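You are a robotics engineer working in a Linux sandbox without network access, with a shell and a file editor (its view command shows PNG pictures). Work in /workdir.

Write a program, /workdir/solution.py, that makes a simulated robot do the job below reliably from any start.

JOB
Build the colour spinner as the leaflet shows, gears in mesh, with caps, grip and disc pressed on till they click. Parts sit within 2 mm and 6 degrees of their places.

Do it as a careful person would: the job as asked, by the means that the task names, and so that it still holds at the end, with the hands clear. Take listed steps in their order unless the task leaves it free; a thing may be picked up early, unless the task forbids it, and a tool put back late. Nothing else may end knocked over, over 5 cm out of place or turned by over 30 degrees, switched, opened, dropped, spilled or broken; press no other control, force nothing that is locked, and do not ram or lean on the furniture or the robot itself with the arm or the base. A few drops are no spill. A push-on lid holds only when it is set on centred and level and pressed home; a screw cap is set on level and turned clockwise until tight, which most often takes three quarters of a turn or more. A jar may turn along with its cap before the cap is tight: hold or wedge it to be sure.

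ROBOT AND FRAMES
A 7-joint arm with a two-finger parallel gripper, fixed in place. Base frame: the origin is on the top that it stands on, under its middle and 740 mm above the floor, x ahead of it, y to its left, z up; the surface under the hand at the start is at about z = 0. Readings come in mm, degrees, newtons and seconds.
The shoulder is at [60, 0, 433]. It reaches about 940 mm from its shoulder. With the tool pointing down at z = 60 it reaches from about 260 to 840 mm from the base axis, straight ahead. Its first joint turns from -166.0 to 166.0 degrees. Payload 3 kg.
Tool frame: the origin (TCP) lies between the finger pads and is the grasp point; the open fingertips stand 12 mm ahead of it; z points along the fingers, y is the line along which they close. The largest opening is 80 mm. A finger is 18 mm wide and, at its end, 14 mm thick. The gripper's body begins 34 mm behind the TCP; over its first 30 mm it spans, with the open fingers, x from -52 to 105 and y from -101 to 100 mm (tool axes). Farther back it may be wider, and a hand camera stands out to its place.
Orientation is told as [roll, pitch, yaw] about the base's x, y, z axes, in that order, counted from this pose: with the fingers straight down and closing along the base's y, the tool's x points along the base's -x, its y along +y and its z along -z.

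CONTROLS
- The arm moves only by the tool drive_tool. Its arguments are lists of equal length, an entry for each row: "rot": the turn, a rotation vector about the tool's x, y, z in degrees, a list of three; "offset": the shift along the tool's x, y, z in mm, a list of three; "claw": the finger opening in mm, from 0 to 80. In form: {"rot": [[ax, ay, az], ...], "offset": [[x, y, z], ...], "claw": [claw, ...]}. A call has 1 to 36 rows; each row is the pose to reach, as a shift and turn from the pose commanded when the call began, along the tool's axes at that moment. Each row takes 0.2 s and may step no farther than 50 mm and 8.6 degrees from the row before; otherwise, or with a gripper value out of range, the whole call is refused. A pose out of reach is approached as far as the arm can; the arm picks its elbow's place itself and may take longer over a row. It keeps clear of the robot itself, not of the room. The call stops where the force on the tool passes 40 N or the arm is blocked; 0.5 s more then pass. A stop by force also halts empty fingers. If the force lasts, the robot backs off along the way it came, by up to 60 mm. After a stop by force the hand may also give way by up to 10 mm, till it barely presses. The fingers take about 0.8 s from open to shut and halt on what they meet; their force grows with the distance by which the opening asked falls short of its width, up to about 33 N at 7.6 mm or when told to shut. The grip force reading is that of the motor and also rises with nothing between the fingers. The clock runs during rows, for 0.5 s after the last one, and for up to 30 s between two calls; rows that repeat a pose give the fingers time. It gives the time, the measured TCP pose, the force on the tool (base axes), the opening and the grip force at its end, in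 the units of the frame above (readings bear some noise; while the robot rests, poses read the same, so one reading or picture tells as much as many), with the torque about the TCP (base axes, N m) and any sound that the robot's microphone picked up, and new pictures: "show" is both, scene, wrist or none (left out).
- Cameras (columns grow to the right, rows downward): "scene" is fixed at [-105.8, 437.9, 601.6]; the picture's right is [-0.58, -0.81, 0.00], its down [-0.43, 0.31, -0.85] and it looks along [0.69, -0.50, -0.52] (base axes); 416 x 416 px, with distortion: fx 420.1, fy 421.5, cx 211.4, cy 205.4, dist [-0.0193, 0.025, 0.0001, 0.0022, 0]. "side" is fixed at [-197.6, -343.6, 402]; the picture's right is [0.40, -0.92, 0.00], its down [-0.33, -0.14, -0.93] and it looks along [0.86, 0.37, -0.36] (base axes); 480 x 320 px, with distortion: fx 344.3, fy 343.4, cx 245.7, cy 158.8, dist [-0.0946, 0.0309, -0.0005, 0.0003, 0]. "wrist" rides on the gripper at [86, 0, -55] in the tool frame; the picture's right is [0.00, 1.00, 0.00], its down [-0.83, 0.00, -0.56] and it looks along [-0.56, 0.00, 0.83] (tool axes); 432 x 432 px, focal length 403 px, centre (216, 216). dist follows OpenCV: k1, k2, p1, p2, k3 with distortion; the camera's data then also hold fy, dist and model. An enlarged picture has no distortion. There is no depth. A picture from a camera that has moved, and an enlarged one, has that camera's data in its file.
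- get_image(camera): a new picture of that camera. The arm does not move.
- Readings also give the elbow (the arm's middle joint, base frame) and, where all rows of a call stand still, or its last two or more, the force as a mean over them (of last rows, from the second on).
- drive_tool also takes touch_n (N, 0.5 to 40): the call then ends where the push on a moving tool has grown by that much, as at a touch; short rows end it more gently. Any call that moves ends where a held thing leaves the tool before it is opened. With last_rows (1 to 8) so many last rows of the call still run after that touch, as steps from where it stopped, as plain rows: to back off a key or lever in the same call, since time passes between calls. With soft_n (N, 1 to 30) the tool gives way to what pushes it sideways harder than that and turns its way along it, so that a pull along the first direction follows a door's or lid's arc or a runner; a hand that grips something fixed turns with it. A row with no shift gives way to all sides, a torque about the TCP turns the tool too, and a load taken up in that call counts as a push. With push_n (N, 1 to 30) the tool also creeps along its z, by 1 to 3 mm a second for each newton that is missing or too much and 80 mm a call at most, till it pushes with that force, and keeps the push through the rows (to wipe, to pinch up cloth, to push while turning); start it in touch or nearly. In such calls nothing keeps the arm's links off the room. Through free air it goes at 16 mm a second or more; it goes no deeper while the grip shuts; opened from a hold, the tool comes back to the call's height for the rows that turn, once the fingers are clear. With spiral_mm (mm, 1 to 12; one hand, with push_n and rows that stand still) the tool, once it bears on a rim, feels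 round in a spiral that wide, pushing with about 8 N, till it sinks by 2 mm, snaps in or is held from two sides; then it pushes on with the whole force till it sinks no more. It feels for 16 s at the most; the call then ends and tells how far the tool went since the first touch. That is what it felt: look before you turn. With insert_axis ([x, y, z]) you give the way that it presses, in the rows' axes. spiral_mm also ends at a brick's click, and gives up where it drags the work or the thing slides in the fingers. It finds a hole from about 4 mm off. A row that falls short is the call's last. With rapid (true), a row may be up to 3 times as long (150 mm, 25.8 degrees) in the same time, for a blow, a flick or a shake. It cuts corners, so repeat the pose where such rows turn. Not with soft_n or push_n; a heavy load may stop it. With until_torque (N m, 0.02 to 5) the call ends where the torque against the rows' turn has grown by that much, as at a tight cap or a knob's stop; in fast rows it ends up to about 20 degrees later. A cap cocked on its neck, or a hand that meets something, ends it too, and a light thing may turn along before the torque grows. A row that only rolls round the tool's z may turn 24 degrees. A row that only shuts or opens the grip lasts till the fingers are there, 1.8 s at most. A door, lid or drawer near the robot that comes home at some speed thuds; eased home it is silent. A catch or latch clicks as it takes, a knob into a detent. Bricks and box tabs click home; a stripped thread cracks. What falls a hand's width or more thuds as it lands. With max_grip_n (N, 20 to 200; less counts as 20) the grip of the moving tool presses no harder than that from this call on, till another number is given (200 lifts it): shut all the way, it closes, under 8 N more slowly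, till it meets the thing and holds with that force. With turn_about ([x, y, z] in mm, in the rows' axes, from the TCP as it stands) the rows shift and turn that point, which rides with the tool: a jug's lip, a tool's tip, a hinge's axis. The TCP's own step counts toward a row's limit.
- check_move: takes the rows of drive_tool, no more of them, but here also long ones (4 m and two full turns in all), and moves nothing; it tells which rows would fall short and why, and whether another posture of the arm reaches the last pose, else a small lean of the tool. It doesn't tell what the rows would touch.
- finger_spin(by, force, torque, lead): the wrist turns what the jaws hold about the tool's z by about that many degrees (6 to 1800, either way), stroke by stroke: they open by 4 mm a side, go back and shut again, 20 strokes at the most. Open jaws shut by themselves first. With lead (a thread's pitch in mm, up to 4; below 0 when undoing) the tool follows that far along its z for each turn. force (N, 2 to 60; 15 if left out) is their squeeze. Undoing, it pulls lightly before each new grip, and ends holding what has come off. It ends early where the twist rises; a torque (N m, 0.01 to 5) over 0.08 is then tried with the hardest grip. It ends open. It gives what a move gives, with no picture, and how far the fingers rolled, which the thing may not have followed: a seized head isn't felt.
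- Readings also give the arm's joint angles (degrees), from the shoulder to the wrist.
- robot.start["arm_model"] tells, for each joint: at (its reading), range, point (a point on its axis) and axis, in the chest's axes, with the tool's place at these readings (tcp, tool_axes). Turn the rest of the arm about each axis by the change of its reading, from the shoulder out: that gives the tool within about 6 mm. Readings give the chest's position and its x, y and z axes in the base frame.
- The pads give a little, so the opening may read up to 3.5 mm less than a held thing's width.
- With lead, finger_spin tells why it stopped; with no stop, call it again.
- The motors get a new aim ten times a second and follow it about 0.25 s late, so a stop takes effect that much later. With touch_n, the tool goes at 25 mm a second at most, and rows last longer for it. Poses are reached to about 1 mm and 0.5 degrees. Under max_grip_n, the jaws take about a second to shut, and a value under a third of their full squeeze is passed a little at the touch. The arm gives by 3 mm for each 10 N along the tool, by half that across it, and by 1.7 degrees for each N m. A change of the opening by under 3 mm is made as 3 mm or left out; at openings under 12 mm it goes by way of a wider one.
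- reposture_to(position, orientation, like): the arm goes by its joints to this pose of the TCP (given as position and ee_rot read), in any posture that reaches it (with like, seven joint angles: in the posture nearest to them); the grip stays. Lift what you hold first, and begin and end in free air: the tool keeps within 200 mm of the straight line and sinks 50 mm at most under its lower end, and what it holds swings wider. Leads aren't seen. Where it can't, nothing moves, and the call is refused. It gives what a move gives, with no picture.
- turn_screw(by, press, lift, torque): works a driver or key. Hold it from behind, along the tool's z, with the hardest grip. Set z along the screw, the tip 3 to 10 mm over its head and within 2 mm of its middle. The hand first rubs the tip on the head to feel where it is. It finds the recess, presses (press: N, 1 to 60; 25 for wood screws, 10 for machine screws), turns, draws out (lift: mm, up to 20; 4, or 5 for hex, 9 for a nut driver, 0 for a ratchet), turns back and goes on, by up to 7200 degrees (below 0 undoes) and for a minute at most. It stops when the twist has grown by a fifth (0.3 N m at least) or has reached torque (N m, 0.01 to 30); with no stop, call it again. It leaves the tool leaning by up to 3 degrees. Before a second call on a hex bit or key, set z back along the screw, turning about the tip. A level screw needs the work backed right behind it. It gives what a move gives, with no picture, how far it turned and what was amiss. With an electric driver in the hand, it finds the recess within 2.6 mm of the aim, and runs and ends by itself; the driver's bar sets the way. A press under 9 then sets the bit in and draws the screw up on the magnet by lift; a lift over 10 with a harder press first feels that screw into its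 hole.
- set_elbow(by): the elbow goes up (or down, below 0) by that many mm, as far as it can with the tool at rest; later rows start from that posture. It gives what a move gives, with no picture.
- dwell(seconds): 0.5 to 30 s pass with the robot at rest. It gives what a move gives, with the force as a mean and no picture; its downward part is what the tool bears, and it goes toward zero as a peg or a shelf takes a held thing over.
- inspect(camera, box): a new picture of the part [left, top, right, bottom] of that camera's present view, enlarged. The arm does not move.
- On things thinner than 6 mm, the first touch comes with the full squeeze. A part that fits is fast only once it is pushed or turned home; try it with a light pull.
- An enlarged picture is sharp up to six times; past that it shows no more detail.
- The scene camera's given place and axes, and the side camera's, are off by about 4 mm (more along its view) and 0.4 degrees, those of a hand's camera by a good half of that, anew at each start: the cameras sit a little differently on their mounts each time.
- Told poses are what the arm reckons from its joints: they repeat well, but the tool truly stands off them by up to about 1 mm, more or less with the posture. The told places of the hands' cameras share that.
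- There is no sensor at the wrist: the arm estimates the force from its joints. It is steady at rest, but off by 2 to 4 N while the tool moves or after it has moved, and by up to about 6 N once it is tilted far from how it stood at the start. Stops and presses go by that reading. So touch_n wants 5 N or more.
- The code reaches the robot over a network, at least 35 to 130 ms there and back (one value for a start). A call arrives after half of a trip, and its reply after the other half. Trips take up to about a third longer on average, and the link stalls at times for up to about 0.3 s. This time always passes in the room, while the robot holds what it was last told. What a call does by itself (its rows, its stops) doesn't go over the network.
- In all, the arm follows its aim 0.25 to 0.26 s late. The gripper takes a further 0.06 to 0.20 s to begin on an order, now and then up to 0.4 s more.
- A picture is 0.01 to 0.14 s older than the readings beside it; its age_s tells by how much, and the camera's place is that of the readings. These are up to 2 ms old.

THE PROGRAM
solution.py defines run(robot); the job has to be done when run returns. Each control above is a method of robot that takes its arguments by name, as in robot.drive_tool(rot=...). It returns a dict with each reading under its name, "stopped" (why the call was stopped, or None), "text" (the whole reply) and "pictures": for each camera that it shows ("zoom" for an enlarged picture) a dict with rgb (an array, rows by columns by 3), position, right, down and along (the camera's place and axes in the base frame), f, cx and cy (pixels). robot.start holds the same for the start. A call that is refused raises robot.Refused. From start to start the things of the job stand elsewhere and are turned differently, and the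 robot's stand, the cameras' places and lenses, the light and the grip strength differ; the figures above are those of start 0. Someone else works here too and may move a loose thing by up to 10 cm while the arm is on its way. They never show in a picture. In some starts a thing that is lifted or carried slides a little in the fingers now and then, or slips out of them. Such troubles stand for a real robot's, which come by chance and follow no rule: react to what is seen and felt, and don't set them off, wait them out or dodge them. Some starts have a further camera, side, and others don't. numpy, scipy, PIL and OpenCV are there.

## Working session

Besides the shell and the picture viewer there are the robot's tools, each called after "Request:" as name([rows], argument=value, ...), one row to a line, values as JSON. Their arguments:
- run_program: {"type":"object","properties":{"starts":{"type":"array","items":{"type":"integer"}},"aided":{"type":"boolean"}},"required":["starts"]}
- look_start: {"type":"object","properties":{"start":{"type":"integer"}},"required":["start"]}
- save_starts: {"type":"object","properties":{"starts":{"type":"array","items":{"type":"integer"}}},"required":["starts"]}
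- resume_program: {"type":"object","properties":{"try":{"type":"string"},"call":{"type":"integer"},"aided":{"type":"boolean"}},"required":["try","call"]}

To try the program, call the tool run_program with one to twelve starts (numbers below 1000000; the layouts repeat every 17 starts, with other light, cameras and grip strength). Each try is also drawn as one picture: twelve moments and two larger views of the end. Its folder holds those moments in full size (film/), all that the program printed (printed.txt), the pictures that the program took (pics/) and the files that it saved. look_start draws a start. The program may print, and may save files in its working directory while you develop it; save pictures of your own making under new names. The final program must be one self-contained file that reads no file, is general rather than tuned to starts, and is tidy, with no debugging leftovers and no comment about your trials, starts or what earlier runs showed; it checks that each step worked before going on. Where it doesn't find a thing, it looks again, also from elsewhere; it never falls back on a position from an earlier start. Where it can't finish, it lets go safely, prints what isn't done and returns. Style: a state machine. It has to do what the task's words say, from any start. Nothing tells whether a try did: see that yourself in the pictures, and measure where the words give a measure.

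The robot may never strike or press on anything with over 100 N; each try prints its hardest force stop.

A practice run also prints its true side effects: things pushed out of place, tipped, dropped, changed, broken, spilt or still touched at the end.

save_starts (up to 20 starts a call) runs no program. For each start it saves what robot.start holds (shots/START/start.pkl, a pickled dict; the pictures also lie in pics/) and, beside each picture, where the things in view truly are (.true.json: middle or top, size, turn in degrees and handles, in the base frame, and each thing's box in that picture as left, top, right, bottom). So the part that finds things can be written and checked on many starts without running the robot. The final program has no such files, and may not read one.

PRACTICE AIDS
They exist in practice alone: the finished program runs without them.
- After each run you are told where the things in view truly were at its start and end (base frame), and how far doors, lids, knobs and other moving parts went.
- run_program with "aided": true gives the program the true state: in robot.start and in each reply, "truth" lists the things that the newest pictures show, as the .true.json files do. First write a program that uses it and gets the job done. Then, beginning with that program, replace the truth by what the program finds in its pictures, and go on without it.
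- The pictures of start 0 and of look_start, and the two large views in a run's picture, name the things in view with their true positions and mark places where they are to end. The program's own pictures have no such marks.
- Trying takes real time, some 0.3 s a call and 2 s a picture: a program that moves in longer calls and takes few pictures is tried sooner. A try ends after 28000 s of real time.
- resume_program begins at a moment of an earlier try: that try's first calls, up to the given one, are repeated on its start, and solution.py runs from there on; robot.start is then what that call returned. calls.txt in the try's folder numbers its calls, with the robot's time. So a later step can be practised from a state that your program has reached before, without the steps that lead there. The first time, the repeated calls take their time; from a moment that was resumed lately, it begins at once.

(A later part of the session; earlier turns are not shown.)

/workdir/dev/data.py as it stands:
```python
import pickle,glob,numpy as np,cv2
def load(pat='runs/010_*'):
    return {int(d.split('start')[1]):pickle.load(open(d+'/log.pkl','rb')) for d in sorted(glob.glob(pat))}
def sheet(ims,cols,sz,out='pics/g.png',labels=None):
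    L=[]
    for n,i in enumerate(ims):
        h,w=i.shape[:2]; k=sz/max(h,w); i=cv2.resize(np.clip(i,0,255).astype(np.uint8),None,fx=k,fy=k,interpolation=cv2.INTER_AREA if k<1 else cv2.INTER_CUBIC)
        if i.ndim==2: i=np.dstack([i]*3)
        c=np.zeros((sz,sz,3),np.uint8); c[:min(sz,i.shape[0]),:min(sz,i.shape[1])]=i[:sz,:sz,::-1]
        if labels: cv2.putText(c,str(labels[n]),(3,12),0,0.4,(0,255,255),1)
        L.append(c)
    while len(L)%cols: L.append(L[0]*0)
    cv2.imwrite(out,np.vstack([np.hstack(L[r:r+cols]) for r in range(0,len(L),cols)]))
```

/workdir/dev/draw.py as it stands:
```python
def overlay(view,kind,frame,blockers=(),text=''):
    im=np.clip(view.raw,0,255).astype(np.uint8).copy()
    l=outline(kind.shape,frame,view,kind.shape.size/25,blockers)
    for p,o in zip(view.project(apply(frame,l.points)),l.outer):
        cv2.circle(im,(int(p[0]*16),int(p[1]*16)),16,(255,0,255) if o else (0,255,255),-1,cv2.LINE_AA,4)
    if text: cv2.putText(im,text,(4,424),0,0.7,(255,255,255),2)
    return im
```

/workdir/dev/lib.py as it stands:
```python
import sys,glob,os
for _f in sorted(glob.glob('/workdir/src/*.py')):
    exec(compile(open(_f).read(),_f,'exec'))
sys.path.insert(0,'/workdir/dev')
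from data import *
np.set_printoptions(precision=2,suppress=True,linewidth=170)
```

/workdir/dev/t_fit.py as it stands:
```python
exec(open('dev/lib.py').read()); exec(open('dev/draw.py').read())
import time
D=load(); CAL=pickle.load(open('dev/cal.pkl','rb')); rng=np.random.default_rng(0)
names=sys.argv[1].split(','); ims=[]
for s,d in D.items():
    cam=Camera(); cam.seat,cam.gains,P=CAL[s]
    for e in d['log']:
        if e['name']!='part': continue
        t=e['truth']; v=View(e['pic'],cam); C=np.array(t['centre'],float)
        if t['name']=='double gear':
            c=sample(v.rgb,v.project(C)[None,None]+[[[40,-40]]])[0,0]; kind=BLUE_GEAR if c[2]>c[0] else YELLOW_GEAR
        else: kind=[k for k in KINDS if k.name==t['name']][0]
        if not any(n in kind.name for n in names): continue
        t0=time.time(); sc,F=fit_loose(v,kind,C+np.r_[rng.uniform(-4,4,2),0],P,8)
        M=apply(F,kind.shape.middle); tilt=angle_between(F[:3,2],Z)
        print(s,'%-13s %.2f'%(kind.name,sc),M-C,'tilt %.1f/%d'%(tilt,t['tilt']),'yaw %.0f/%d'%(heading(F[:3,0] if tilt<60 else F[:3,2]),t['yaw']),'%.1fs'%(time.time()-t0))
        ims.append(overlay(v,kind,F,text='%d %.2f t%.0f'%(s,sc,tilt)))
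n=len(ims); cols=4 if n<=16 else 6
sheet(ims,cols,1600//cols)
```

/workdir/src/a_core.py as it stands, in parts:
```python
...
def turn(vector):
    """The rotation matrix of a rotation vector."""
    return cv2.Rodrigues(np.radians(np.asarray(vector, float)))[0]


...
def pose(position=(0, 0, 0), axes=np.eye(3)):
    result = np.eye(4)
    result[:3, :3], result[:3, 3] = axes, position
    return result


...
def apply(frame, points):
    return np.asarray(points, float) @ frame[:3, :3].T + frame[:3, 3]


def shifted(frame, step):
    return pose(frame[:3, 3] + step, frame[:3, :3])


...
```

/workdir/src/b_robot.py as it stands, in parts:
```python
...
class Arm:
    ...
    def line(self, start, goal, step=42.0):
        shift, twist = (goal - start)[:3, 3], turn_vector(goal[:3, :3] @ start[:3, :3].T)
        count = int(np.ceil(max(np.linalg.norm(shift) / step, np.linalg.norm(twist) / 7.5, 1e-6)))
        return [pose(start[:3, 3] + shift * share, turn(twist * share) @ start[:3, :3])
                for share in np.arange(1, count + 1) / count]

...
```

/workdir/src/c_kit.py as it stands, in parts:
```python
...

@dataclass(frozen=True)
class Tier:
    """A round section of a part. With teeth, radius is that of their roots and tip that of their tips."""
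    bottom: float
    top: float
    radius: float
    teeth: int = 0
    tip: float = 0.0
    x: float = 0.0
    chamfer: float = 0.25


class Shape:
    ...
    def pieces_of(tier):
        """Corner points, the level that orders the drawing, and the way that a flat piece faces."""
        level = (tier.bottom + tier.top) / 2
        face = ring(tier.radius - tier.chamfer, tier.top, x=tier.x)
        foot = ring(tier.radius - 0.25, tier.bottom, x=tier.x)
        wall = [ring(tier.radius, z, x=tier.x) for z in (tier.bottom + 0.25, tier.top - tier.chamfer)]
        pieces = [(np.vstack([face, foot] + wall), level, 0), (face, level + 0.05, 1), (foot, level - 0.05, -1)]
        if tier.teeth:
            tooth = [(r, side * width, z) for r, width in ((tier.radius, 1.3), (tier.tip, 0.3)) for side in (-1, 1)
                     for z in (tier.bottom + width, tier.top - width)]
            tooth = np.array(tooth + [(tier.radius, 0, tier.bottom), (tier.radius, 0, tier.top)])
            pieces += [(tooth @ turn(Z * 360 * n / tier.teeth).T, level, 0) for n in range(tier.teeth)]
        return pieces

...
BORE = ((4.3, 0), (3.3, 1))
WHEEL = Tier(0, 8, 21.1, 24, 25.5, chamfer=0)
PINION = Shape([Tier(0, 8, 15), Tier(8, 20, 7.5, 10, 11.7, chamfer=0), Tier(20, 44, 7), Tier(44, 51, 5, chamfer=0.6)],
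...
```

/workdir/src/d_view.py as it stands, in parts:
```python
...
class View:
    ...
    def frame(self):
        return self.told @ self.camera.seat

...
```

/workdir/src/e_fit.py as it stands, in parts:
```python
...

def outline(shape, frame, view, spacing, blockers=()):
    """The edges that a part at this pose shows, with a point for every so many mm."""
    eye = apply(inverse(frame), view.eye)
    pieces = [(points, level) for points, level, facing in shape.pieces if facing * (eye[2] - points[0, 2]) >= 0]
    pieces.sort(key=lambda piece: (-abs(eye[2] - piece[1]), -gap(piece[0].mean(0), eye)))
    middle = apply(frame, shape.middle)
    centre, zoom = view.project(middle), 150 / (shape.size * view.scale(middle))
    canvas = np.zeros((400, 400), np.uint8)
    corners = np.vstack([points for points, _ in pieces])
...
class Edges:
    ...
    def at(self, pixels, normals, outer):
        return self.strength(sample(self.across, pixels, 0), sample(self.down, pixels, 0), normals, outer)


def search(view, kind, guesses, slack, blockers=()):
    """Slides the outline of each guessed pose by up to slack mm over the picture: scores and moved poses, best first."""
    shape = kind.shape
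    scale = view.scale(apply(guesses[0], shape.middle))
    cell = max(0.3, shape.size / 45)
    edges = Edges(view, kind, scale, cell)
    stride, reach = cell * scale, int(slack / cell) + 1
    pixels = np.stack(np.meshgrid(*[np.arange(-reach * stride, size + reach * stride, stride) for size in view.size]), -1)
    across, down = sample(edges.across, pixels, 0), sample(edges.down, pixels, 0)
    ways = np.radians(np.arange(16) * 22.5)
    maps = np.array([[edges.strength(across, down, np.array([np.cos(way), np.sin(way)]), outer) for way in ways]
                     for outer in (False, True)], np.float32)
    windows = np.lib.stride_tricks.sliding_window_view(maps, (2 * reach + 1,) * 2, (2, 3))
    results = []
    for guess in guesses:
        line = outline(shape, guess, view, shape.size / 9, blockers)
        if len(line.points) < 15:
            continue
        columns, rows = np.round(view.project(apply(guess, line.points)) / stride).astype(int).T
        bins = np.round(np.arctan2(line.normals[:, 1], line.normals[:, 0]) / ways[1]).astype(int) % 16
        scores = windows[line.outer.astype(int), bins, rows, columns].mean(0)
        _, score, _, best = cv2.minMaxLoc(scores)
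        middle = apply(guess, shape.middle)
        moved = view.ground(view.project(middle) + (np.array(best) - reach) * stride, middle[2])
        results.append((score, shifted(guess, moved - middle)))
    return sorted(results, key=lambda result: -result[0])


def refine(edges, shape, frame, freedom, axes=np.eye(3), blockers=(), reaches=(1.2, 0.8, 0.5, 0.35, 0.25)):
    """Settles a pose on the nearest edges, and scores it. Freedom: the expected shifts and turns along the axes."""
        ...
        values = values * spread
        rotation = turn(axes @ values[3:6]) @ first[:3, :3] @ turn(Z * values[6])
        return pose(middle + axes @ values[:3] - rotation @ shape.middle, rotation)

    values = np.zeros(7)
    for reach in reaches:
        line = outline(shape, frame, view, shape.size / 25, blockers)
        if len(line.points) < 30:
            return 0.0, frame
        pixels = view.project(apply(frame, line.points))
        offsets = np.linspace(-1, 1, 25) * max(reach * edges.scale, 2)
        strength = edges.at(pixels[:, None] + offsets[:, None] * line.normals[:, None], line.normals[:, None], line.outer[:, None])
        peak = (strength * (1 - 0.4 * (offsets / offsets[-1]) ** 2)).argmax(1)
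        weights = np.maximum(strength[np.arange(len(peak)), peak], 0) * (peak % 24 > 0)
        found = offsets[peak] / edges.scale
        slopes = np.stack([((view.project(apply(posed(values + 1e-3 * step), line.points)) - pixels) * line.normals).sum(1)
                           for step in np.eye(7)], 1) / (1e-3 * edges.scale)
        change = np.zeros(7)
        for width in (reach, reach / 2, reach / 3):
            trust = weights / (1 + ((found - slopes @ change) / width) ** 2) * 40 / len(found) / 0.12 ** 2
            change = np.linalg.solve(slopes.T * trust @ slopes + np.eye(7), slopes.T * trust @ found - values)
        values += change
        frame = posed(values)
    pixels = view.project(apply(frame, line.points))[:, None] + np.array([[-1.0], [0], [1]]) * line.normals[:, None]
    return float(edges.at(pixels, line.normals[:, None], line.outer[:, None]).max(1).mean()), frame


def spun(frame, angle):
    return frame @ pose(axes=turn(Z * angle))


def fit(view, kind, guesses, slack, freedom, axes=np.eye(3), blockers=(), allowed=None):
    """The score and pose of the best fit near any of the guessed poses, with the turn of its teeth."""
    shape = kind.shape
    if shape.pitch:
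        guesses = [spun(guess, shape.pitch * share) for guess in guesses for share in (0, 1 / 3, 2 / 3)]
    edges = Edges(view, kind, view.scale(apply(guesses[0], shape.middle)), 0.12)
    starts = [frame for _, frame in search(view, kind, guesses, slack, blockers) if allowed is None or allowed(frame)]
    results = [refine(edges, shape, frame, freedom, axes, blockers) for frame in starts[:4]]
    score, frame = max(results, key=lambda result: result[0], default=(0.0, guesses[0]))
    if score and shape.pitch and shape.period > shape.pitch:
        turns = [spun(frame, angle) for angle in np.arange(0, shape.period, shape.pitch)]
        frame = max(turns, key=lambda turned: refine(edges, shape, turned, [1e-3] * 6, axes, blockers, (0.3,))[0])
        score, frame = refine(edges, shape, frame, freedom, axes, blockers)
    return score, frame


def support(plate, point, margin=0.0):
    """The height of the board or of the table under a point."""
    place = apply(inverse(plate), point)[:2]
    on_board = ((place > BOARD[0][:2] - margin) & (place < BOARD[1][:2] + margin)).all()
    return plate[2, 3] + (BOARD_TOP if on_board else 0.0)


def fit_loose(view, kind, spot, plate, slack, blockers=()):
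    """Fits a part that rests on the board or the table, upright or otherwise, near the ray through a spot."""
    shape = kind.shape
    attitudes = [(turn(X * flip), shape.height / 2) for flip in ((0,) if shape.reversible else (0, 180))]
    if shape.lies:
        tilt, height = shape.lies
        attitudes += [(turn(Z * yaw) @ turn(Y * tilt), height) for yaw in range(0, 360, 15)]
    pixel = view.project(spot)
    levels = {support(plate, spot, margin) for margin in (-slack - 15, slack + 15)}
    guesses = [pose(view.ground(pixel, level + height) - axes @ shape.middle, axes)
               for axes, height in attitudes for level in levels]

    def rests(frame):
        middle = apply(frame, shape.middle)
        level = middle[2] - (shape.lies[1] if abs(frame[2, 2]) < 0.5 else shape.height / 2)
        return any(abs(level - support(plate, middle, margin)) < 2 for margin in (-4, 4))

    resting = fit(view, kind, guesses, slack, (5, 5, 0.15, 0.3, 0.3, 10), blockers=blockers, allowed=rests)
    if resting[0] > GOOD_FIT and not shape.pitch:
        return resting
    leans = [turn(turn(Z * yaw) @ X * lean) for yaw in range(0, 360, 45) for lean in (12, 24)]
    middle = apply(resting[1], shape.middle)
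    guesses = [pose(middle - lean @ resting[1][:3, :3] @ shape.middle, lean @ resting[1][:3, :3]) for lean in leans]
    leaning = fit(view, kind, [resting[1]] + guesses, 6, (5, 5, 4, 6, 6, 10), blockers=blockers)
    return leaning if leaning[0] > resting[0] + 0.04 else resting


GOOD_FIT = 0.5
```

View /workdir/pics/g.png

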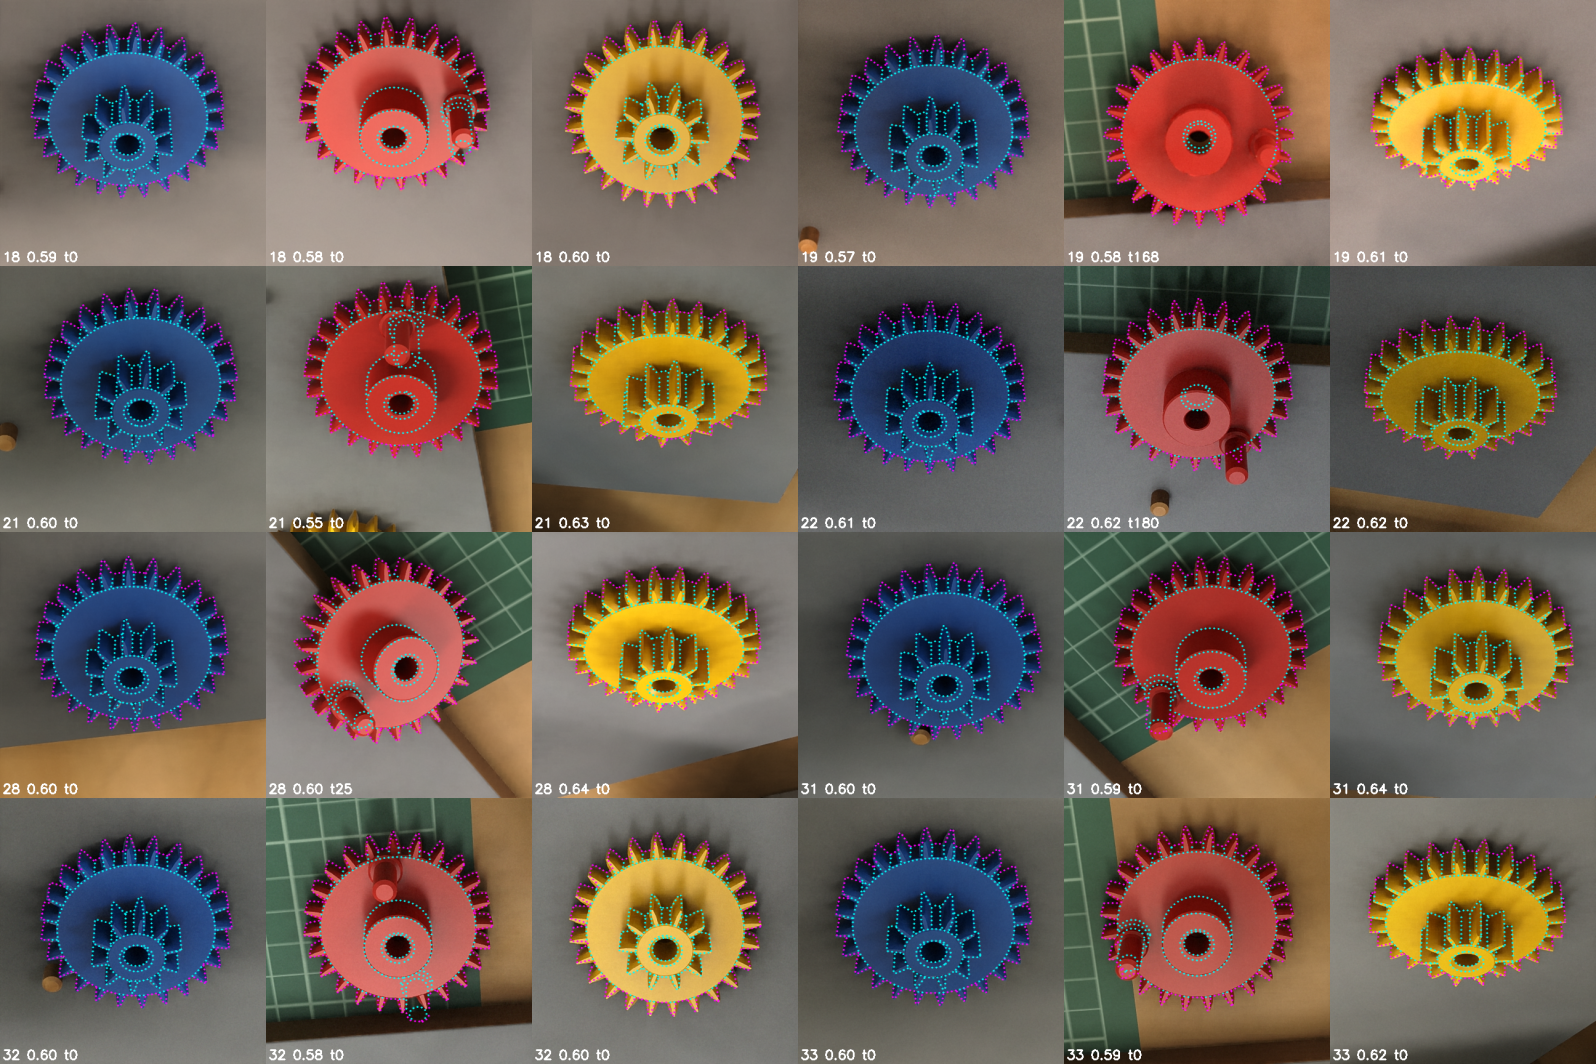

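```bash
cd /workdir && python3 - <<'E'
s=open('src/c_kit.py').read()
s=s.replace("    tip: float = 0.0\n","    tip: float = 0.0\n    phase: float = 0.0\n")
s=s.replace("tooth @ turn(Z * 360 * n / tier.teeth).T","tooth @ turn(Z * (tier.phase + 360 * n / tier.teeth)).T")
s=s.replace("WHEEL = Tier(0, 8, 21.1, 24, 25.5, chamfer=0)","WHEEL = Tier(0, 8, 21.1, 24, 25.5, 7.5, chamfer=0)")
open('src/c_kit.py','w').write(s)
s=open('src/e_fit.py').read()
s=s.replace('''def outline(shape''','''@dataclass
class Fit:
    """A fitted pose. Quality is the mean evidence on its outline; merit also grows with the outline's length."""
    frame: np.ndarray
    quality: float = 0.0
    merit: float = 0.0


def outline(shape''')
s=s.replace('''        _, score, _, best = cv2.minMaxLoc(scores)
''','''        _, quality, _, best = cv2.minMaxLoc(scores)
''').replace('''        results.append((score, shifted(guess, moved - middle)))
    return sorted(results, key=lambda result: -result[0])''','''        results.append(Fit(shifted(guess, moved - middle), quality, (quality - CHANCE) * len(line.points)))
    return sorted(results, key=lambda result: -result.merit)''')
s=s.replace("            return 0.0, frame\n","            return Fit(frame)\n")
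s=s.replace('''    return float(edges.at(pixels, line.normals[:, None], line.outer[:, None]).max(1).mean()), frame
''','''    quality = float(edges.at(pixels, line.normals[:, None], line.outer[:, None]).max(1).mean())
    return Fit(frame, quality, (quality - CHANCE) * len(line.points))


def best_of(fits):
    return max(fits, key=lambda result: result.merit)
''')
a=s.index("    starts = [frame for _"); b=s.index("def support(")
s=s[:a]+'''    starts = [start.frame for start in search(view, kind, guesses, slack, blockers) if not allowed or allowed(start.frame)]
    best = best_of([Fit(guesses[0])] + [refine(edges, shape, start, freedom, axes, blockers) for start in starts[:5]])
    if best.merit and shape.pitch and shape.period > shape.pitch:
        best = best_of(refine(edges, shape, spun(best.frame, angle), [1e-3] * 6, axes, blockers, (0.3,))
                       for angle in np.arange(0, shape.period, shape.pitch))
        best = refine(edges, shape, best.frame, freedom, axes, blockers)
    return best


'''+s[b:]
a=s.index("    if resting[0] > GOOD_FIT")
s=s[:a]+'''    if resting.quality > GOOD_FIT and not shape.pitch:
        return resting
    middle, axes = apply(resting.frame, shape.middle), resting.frame[:3, :3]
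    leans = [turn(turn(Z * yaw) @ X * lean) @ axes for yaw in range(0, 360, 45) for lean in (12, 24)]
    guesses = [resting.frame] + [pose(middle - lean @ shape.middle, lean) for lean in leans]
    leaning = fit(view, kind, guesses, 6, (5, 5, 4, 6, 6, 10), blockers=blockers)
    return leaning if leaning.merit > 1.15 * resting.merit else resting
'''
s=s.replace("@dataclass\nclass Outline","CHANCE = 0.2\nGOOD_FIT = 0.45\n\n\n@dataclass\nclass Outline")
open('src/e_fit.py','w').write(s)
s=open('dev/t_fit.py').read()
s=s.replace("sc,F=fit_loose(v,kind,C+np.r_[rng.uniform(-4,4,2),0],P,8)","r=fit_loose(v,kind,C+np.r_[rng.uniform(-4,4,2),0],P,8); sc,F=r.quality,r.frame")
open('dev/t_fit.py','w').write(s)
E
python3 dev/t_fit.py gear | grep -v blue; python3 dev/t_fit.py cap
```

```text
18 crank gear    0.60 [-0.55 -1.    0.4 ] tilt 0.1/0 yaw 135/135 0.5s
18 yellow gear   0.61 [-1.03 -0.21  0.37] tilt 0.0/0 yaw 135/135 0.5s
19 crank gear    0.61 [ -1.04   0.71 -12.92] tilt 167.7/14 yaw 130/-147 0.5s
19 yellow gear   0.61 [ 0.32 -1.16 -0.46] tilt 0.1/0 yaw 119/-135 0.4s
21 crank gear    0.59 [0.15 0.3  0.35] tilt 0.3/0 yaw 36/36 0.5s
21 yellow gear   0.64 [-0.1  -0.28  0.32] tilt 0.1/0 yaw 45/-135 0.4s
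22 crank gear    0.64 [0.16 0.54 0.03] tilt 0.1/0 yaw 130/130 0.5s
22 yellow gear   0.62 [0.56 0.62 0.06] tilt 0.1/0 yaw -0/-180 0.4s
28 crank gear    0.62 [-0.02 -1.24  1.98] tilt 24.0/25 yaw 49/49 0.5s
28 yellow gear   0.63 [ 0.45 -1.55 -0.14] tilt 0.1/0 yaw 135/135 0.4s
31 crank gear    0.61 [0.51 0.2  0.23] tilt 0.0/0 yaw 54/54 0.5s
31 yellow gear   0.64 [0.33 0.83 0.2 ] tilt 0.1/0 yaw 135/135 0.4s
32 crank gear    0.60 [0.53 0.76 0.25] tilt 0.1/0 yaw -129/-129 0.5s
32 yellow gear   0.61 [-0.39  0.83  0.24] tilt 0.0/0 yaw 135/135 0.4s
33 crank gear    0.60 [0.27 0.83 0.08] tilt 0.0/0 yaw 55/55 0.5s
33 yellow gear   0.63 [ 0.27 -0.04  0.07] tilt 0.2/0 yaw 45/-135 0.4s
18 axle cap      0.66 [-1.01 -0.08  0.33] tilt 0.1/0 yaw -2/-48 0.1s
18 axle cap      0.63 [-1.84 -0.7   0.33] tilt 0.0/0 yaw -3/-174 0.1s
18 axle cap      0.73 [  6.24  10.07 -11.6 ] tilt 0.1/0 yaw 3/178 0.2s
19 axle cap      0.67 [-0.06 -1.19 -0.5 ] tilt 0.1/0 yaw -0/40 0.1s
19 axle cap      0.70 [ 0.44 -1.43 -0.51] tilt 0.1/0 yaw -1/-171 0.1s
19 axle cap      0.52 [ 0.93 -1.07 -0.51] tilt 180.0/0 yaw 157/140 0.1s
21 axle cap      0.68 [-0.86 -0.48  0.22] tilt 0.1/0 yaw 3/69 0.1s
21 axle cap      0.68 [-0.83 -0.76  0.22] tilt 0.1/0 yaw -5/50 0.1s
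21 axle cap      0.61 [0.17 0.31 0.72] tilt 89.9/90 yaw -45/-135 0.1s
22 axle cap      0.68 [-0.5   0.21 -0.05] tilt 0.1/0 yaw -1/-165 0.1s
22 axle cap      0.71 [-0.15  0.24 -0.05] tilt 0.1/0 yaw -0/29 0.1s
22 axle cap      0.60 [ 1.38  0.96 -0.08] tilt 0.0/0 yaw 2/92 0.1s
28 axle cap      0.69 [-0.11  0.06 -0.2 ] tilt 0.1/0 yaw -3/53 0.1s
28 axle cap      0.67 [-0.44 -0.89 -0.2 ] tilt 0.1/0 yaw 0/-152 0.1s
28 axle cap      0.62 [ 0.1  -1.7  -0.22] tilt 0.0/0 yaw -4/-171 0.1s
31 axle cap      0.64 [0.09 1.19 0.14] tilt 0.1/0 yaw -3/-98 0.1s
31 axle cap      0.68 [-0.65 -0.02  0.12] tilt 0.1/0 yaw -2/-62 0.1s
31 axle cap      0.67 [1.37 0.35 0.12] tilt 0.1/0 yaw 0/-117 0.1s
32 axle cap      0.69 [-0.72  1.51  0.19] tilt 0.1/0 yaw 2/-76 0.1s
32 axle cap      0.70 [-0.74  0.53  0.19] tilt 0.1/0 yaw -3/66 0.1s
32 axle cap      0.70 [-0.91 -0.34  0.19] tilt 0.0/0 yaw -3/-102 0.2s
33 axle cap      0.65 [-0.27  0.03  0.03] tilt 0.1/0 yaw -3/58 0.1s
33 axle cap      0.62 [0.02 0.2  0.02] tilt 0.0/0 yaw 1/86 0.1s
33 axle cap      0.70 [-0.16  0.66 -0.  ] tilt 0.1/0 yaw -1/-129 0.1s
```

View /workdir/pics/g.png

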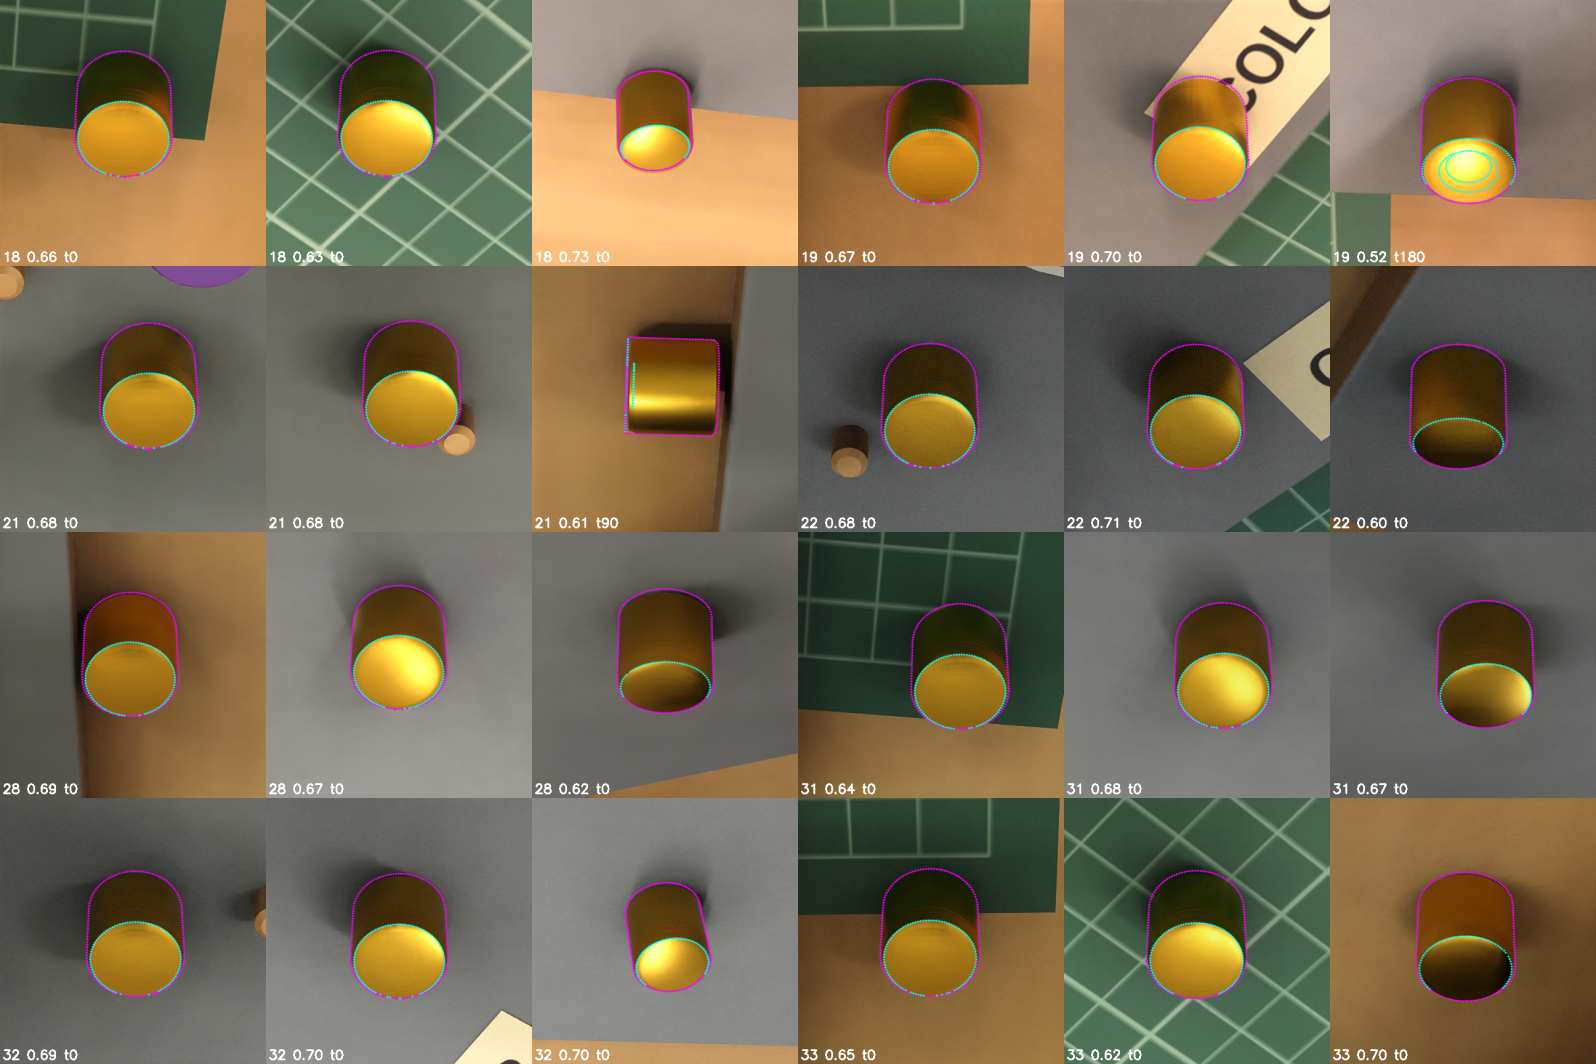

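```bash
cd /workdir && python3 dev/t_fit.py grip,pinion,disc
```

```text
18 tall pinion   0.71 [-1.12  0.3   0.84] tilt 102.0/102 yaw -142/-55 0.3s
18 colour disc   0.74 [-1.2  -0.34  0.23] tilt 0.4/0 yaw -0/135 0.1s
18 crank grip    0.49 [ 4.22 -0.24 -5.45] tilt 85.4/90 yaw 16/15 0.3s
19 tall pinion   0.57 [ 0.03 -0.75 -0.45] tilt 0.0/0 yaw 12/-132 0.3s
19 colour disc   0.72 [ 0.06 -1.31 -0.59] tilt 0.4/0 yaw 0/-135 0.1s
19 crank grip    0.48 [ 0.74 -0.68  0.54] tilt 90.0/90 yaw 58/-32 0.1s
21 colour disc   0.75 [ 0.03 -0.67  0.14] tilt 0.4/0 yaw 0/-135 0.1s
21 crank grip    0.54 [-0.82 -0.79  0.26] tilt 89.9/90 yaw 164/163 0.1s
21 tall pinion   0.55 [-0.64 -1.18  0.26] tilt 0.2/0 yaw 17/89 0.3s
22 tall pinion   0.65 [-0.25  0.22 -0.  ] tilt 0.2/0 yaw 18/55 0.4s
22 colour disc   0.75 [-0.13  0.7  -0.14] tilt 0.4/0 yaw 0/-180 0.1s
22 crank grip    0.46 [ 0.16  0.81 -0.  ] tilt 90.0/90 yaw 93/95 0.1s
28 colour disc   0.75 [ 0.18 -0.09 -0.28] tilt 0.4/0 yaw -1/135 0.1s
28 crank grip    0.53 [ 0.78 -0.03  0.83] tilt 90.0/90 yaw 21/-69 0.1s
28 tall pinion   0.57 [-0.48 -0.22 -0.15] tilt 0.2/0 yaw 0/-35 0.3s
31 tall pinion   0.67 [-0.38  1.04  0.63] tilt 101.9/102 yaw -125/106 0.3s
31 colour disc   0.76 [-0.23  0.98  0.06] tilt 0.3/0 yaw -0/135 0.1s
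31 crank grip    0.52 [ 0.17 -0.14  0.14] tilt 90.0/90 yaw -101/-152 0.1s
32 tall pinion   0.58 [0.14 1.02 0.25] tilt 0.1/0 yaw 26/170 0.3s
32 colour disc   0.76 [-0.54  0.5   0.13] tilt 0.3/0 yaw -1/135 0.1s
32 crank grip    0.55 [-0.78  0.45  0.72] tilt 0.2/0 yaw -1/-94 0.1s
33 crank grip    0.50 [0.15 0.48 0.05] tilt 90.0/90 yaw 35/35 0.1s
33 colour disc   0.76 [-0.29 -0.31 -0.07] tilt 0.4/0 yaw 0/-135 0.1s
33 tall pinion   0.57 [-0.58 -0.27  0.06] tilt 0.1/0 yaw -2/141 0.4s
```

View /workdir/pics/g.png

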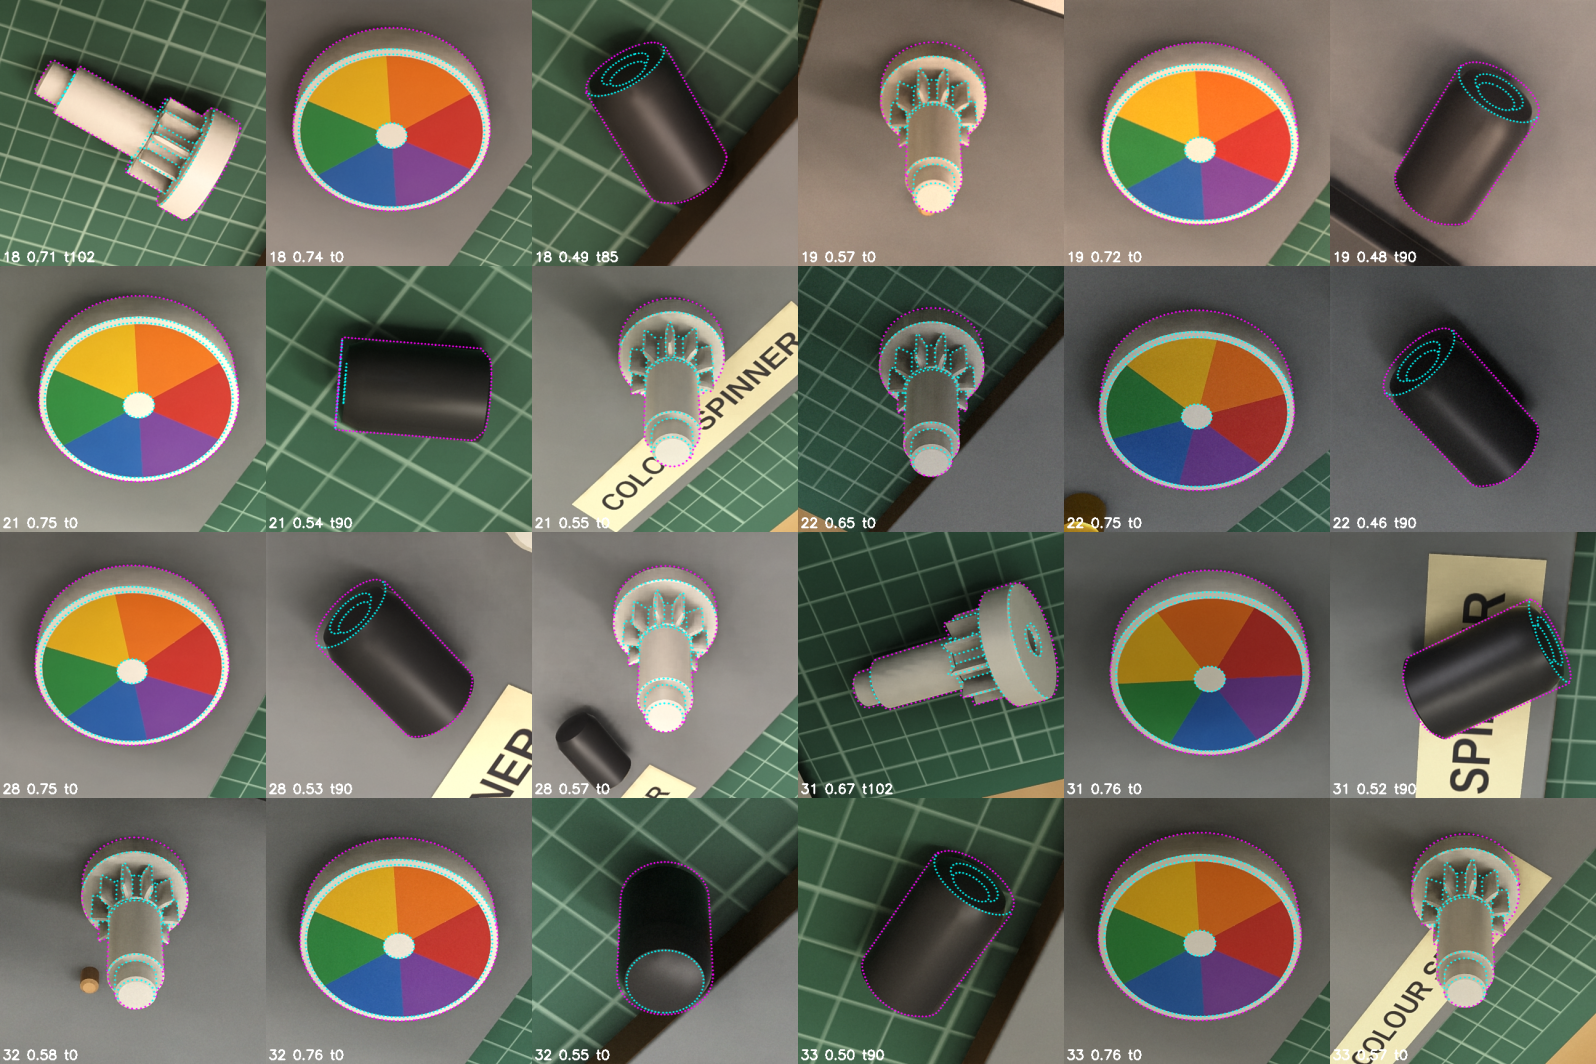

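```bash
cd /workdir && python3 - <<'E'
import sys; sys.path.insert(0,'dev')
from data import *
D=load()
ims=[];lab=[]
for s in D:
    for e in D[s]['log']:
        if e['name']=='part' and (e['truth']['name']=='crank grip' or e['truth']['tilt']==90):
            i=e['pic']['rgb'][50:-50,50:-50].astype(float); ims.append((np.log(i+4)-np.log(4))/(np.log(150)-np.log(4))*255); lab.append(f"{s}")
sheet(ims,3,500,labels=lab)
E
```

```text
(no output)
```

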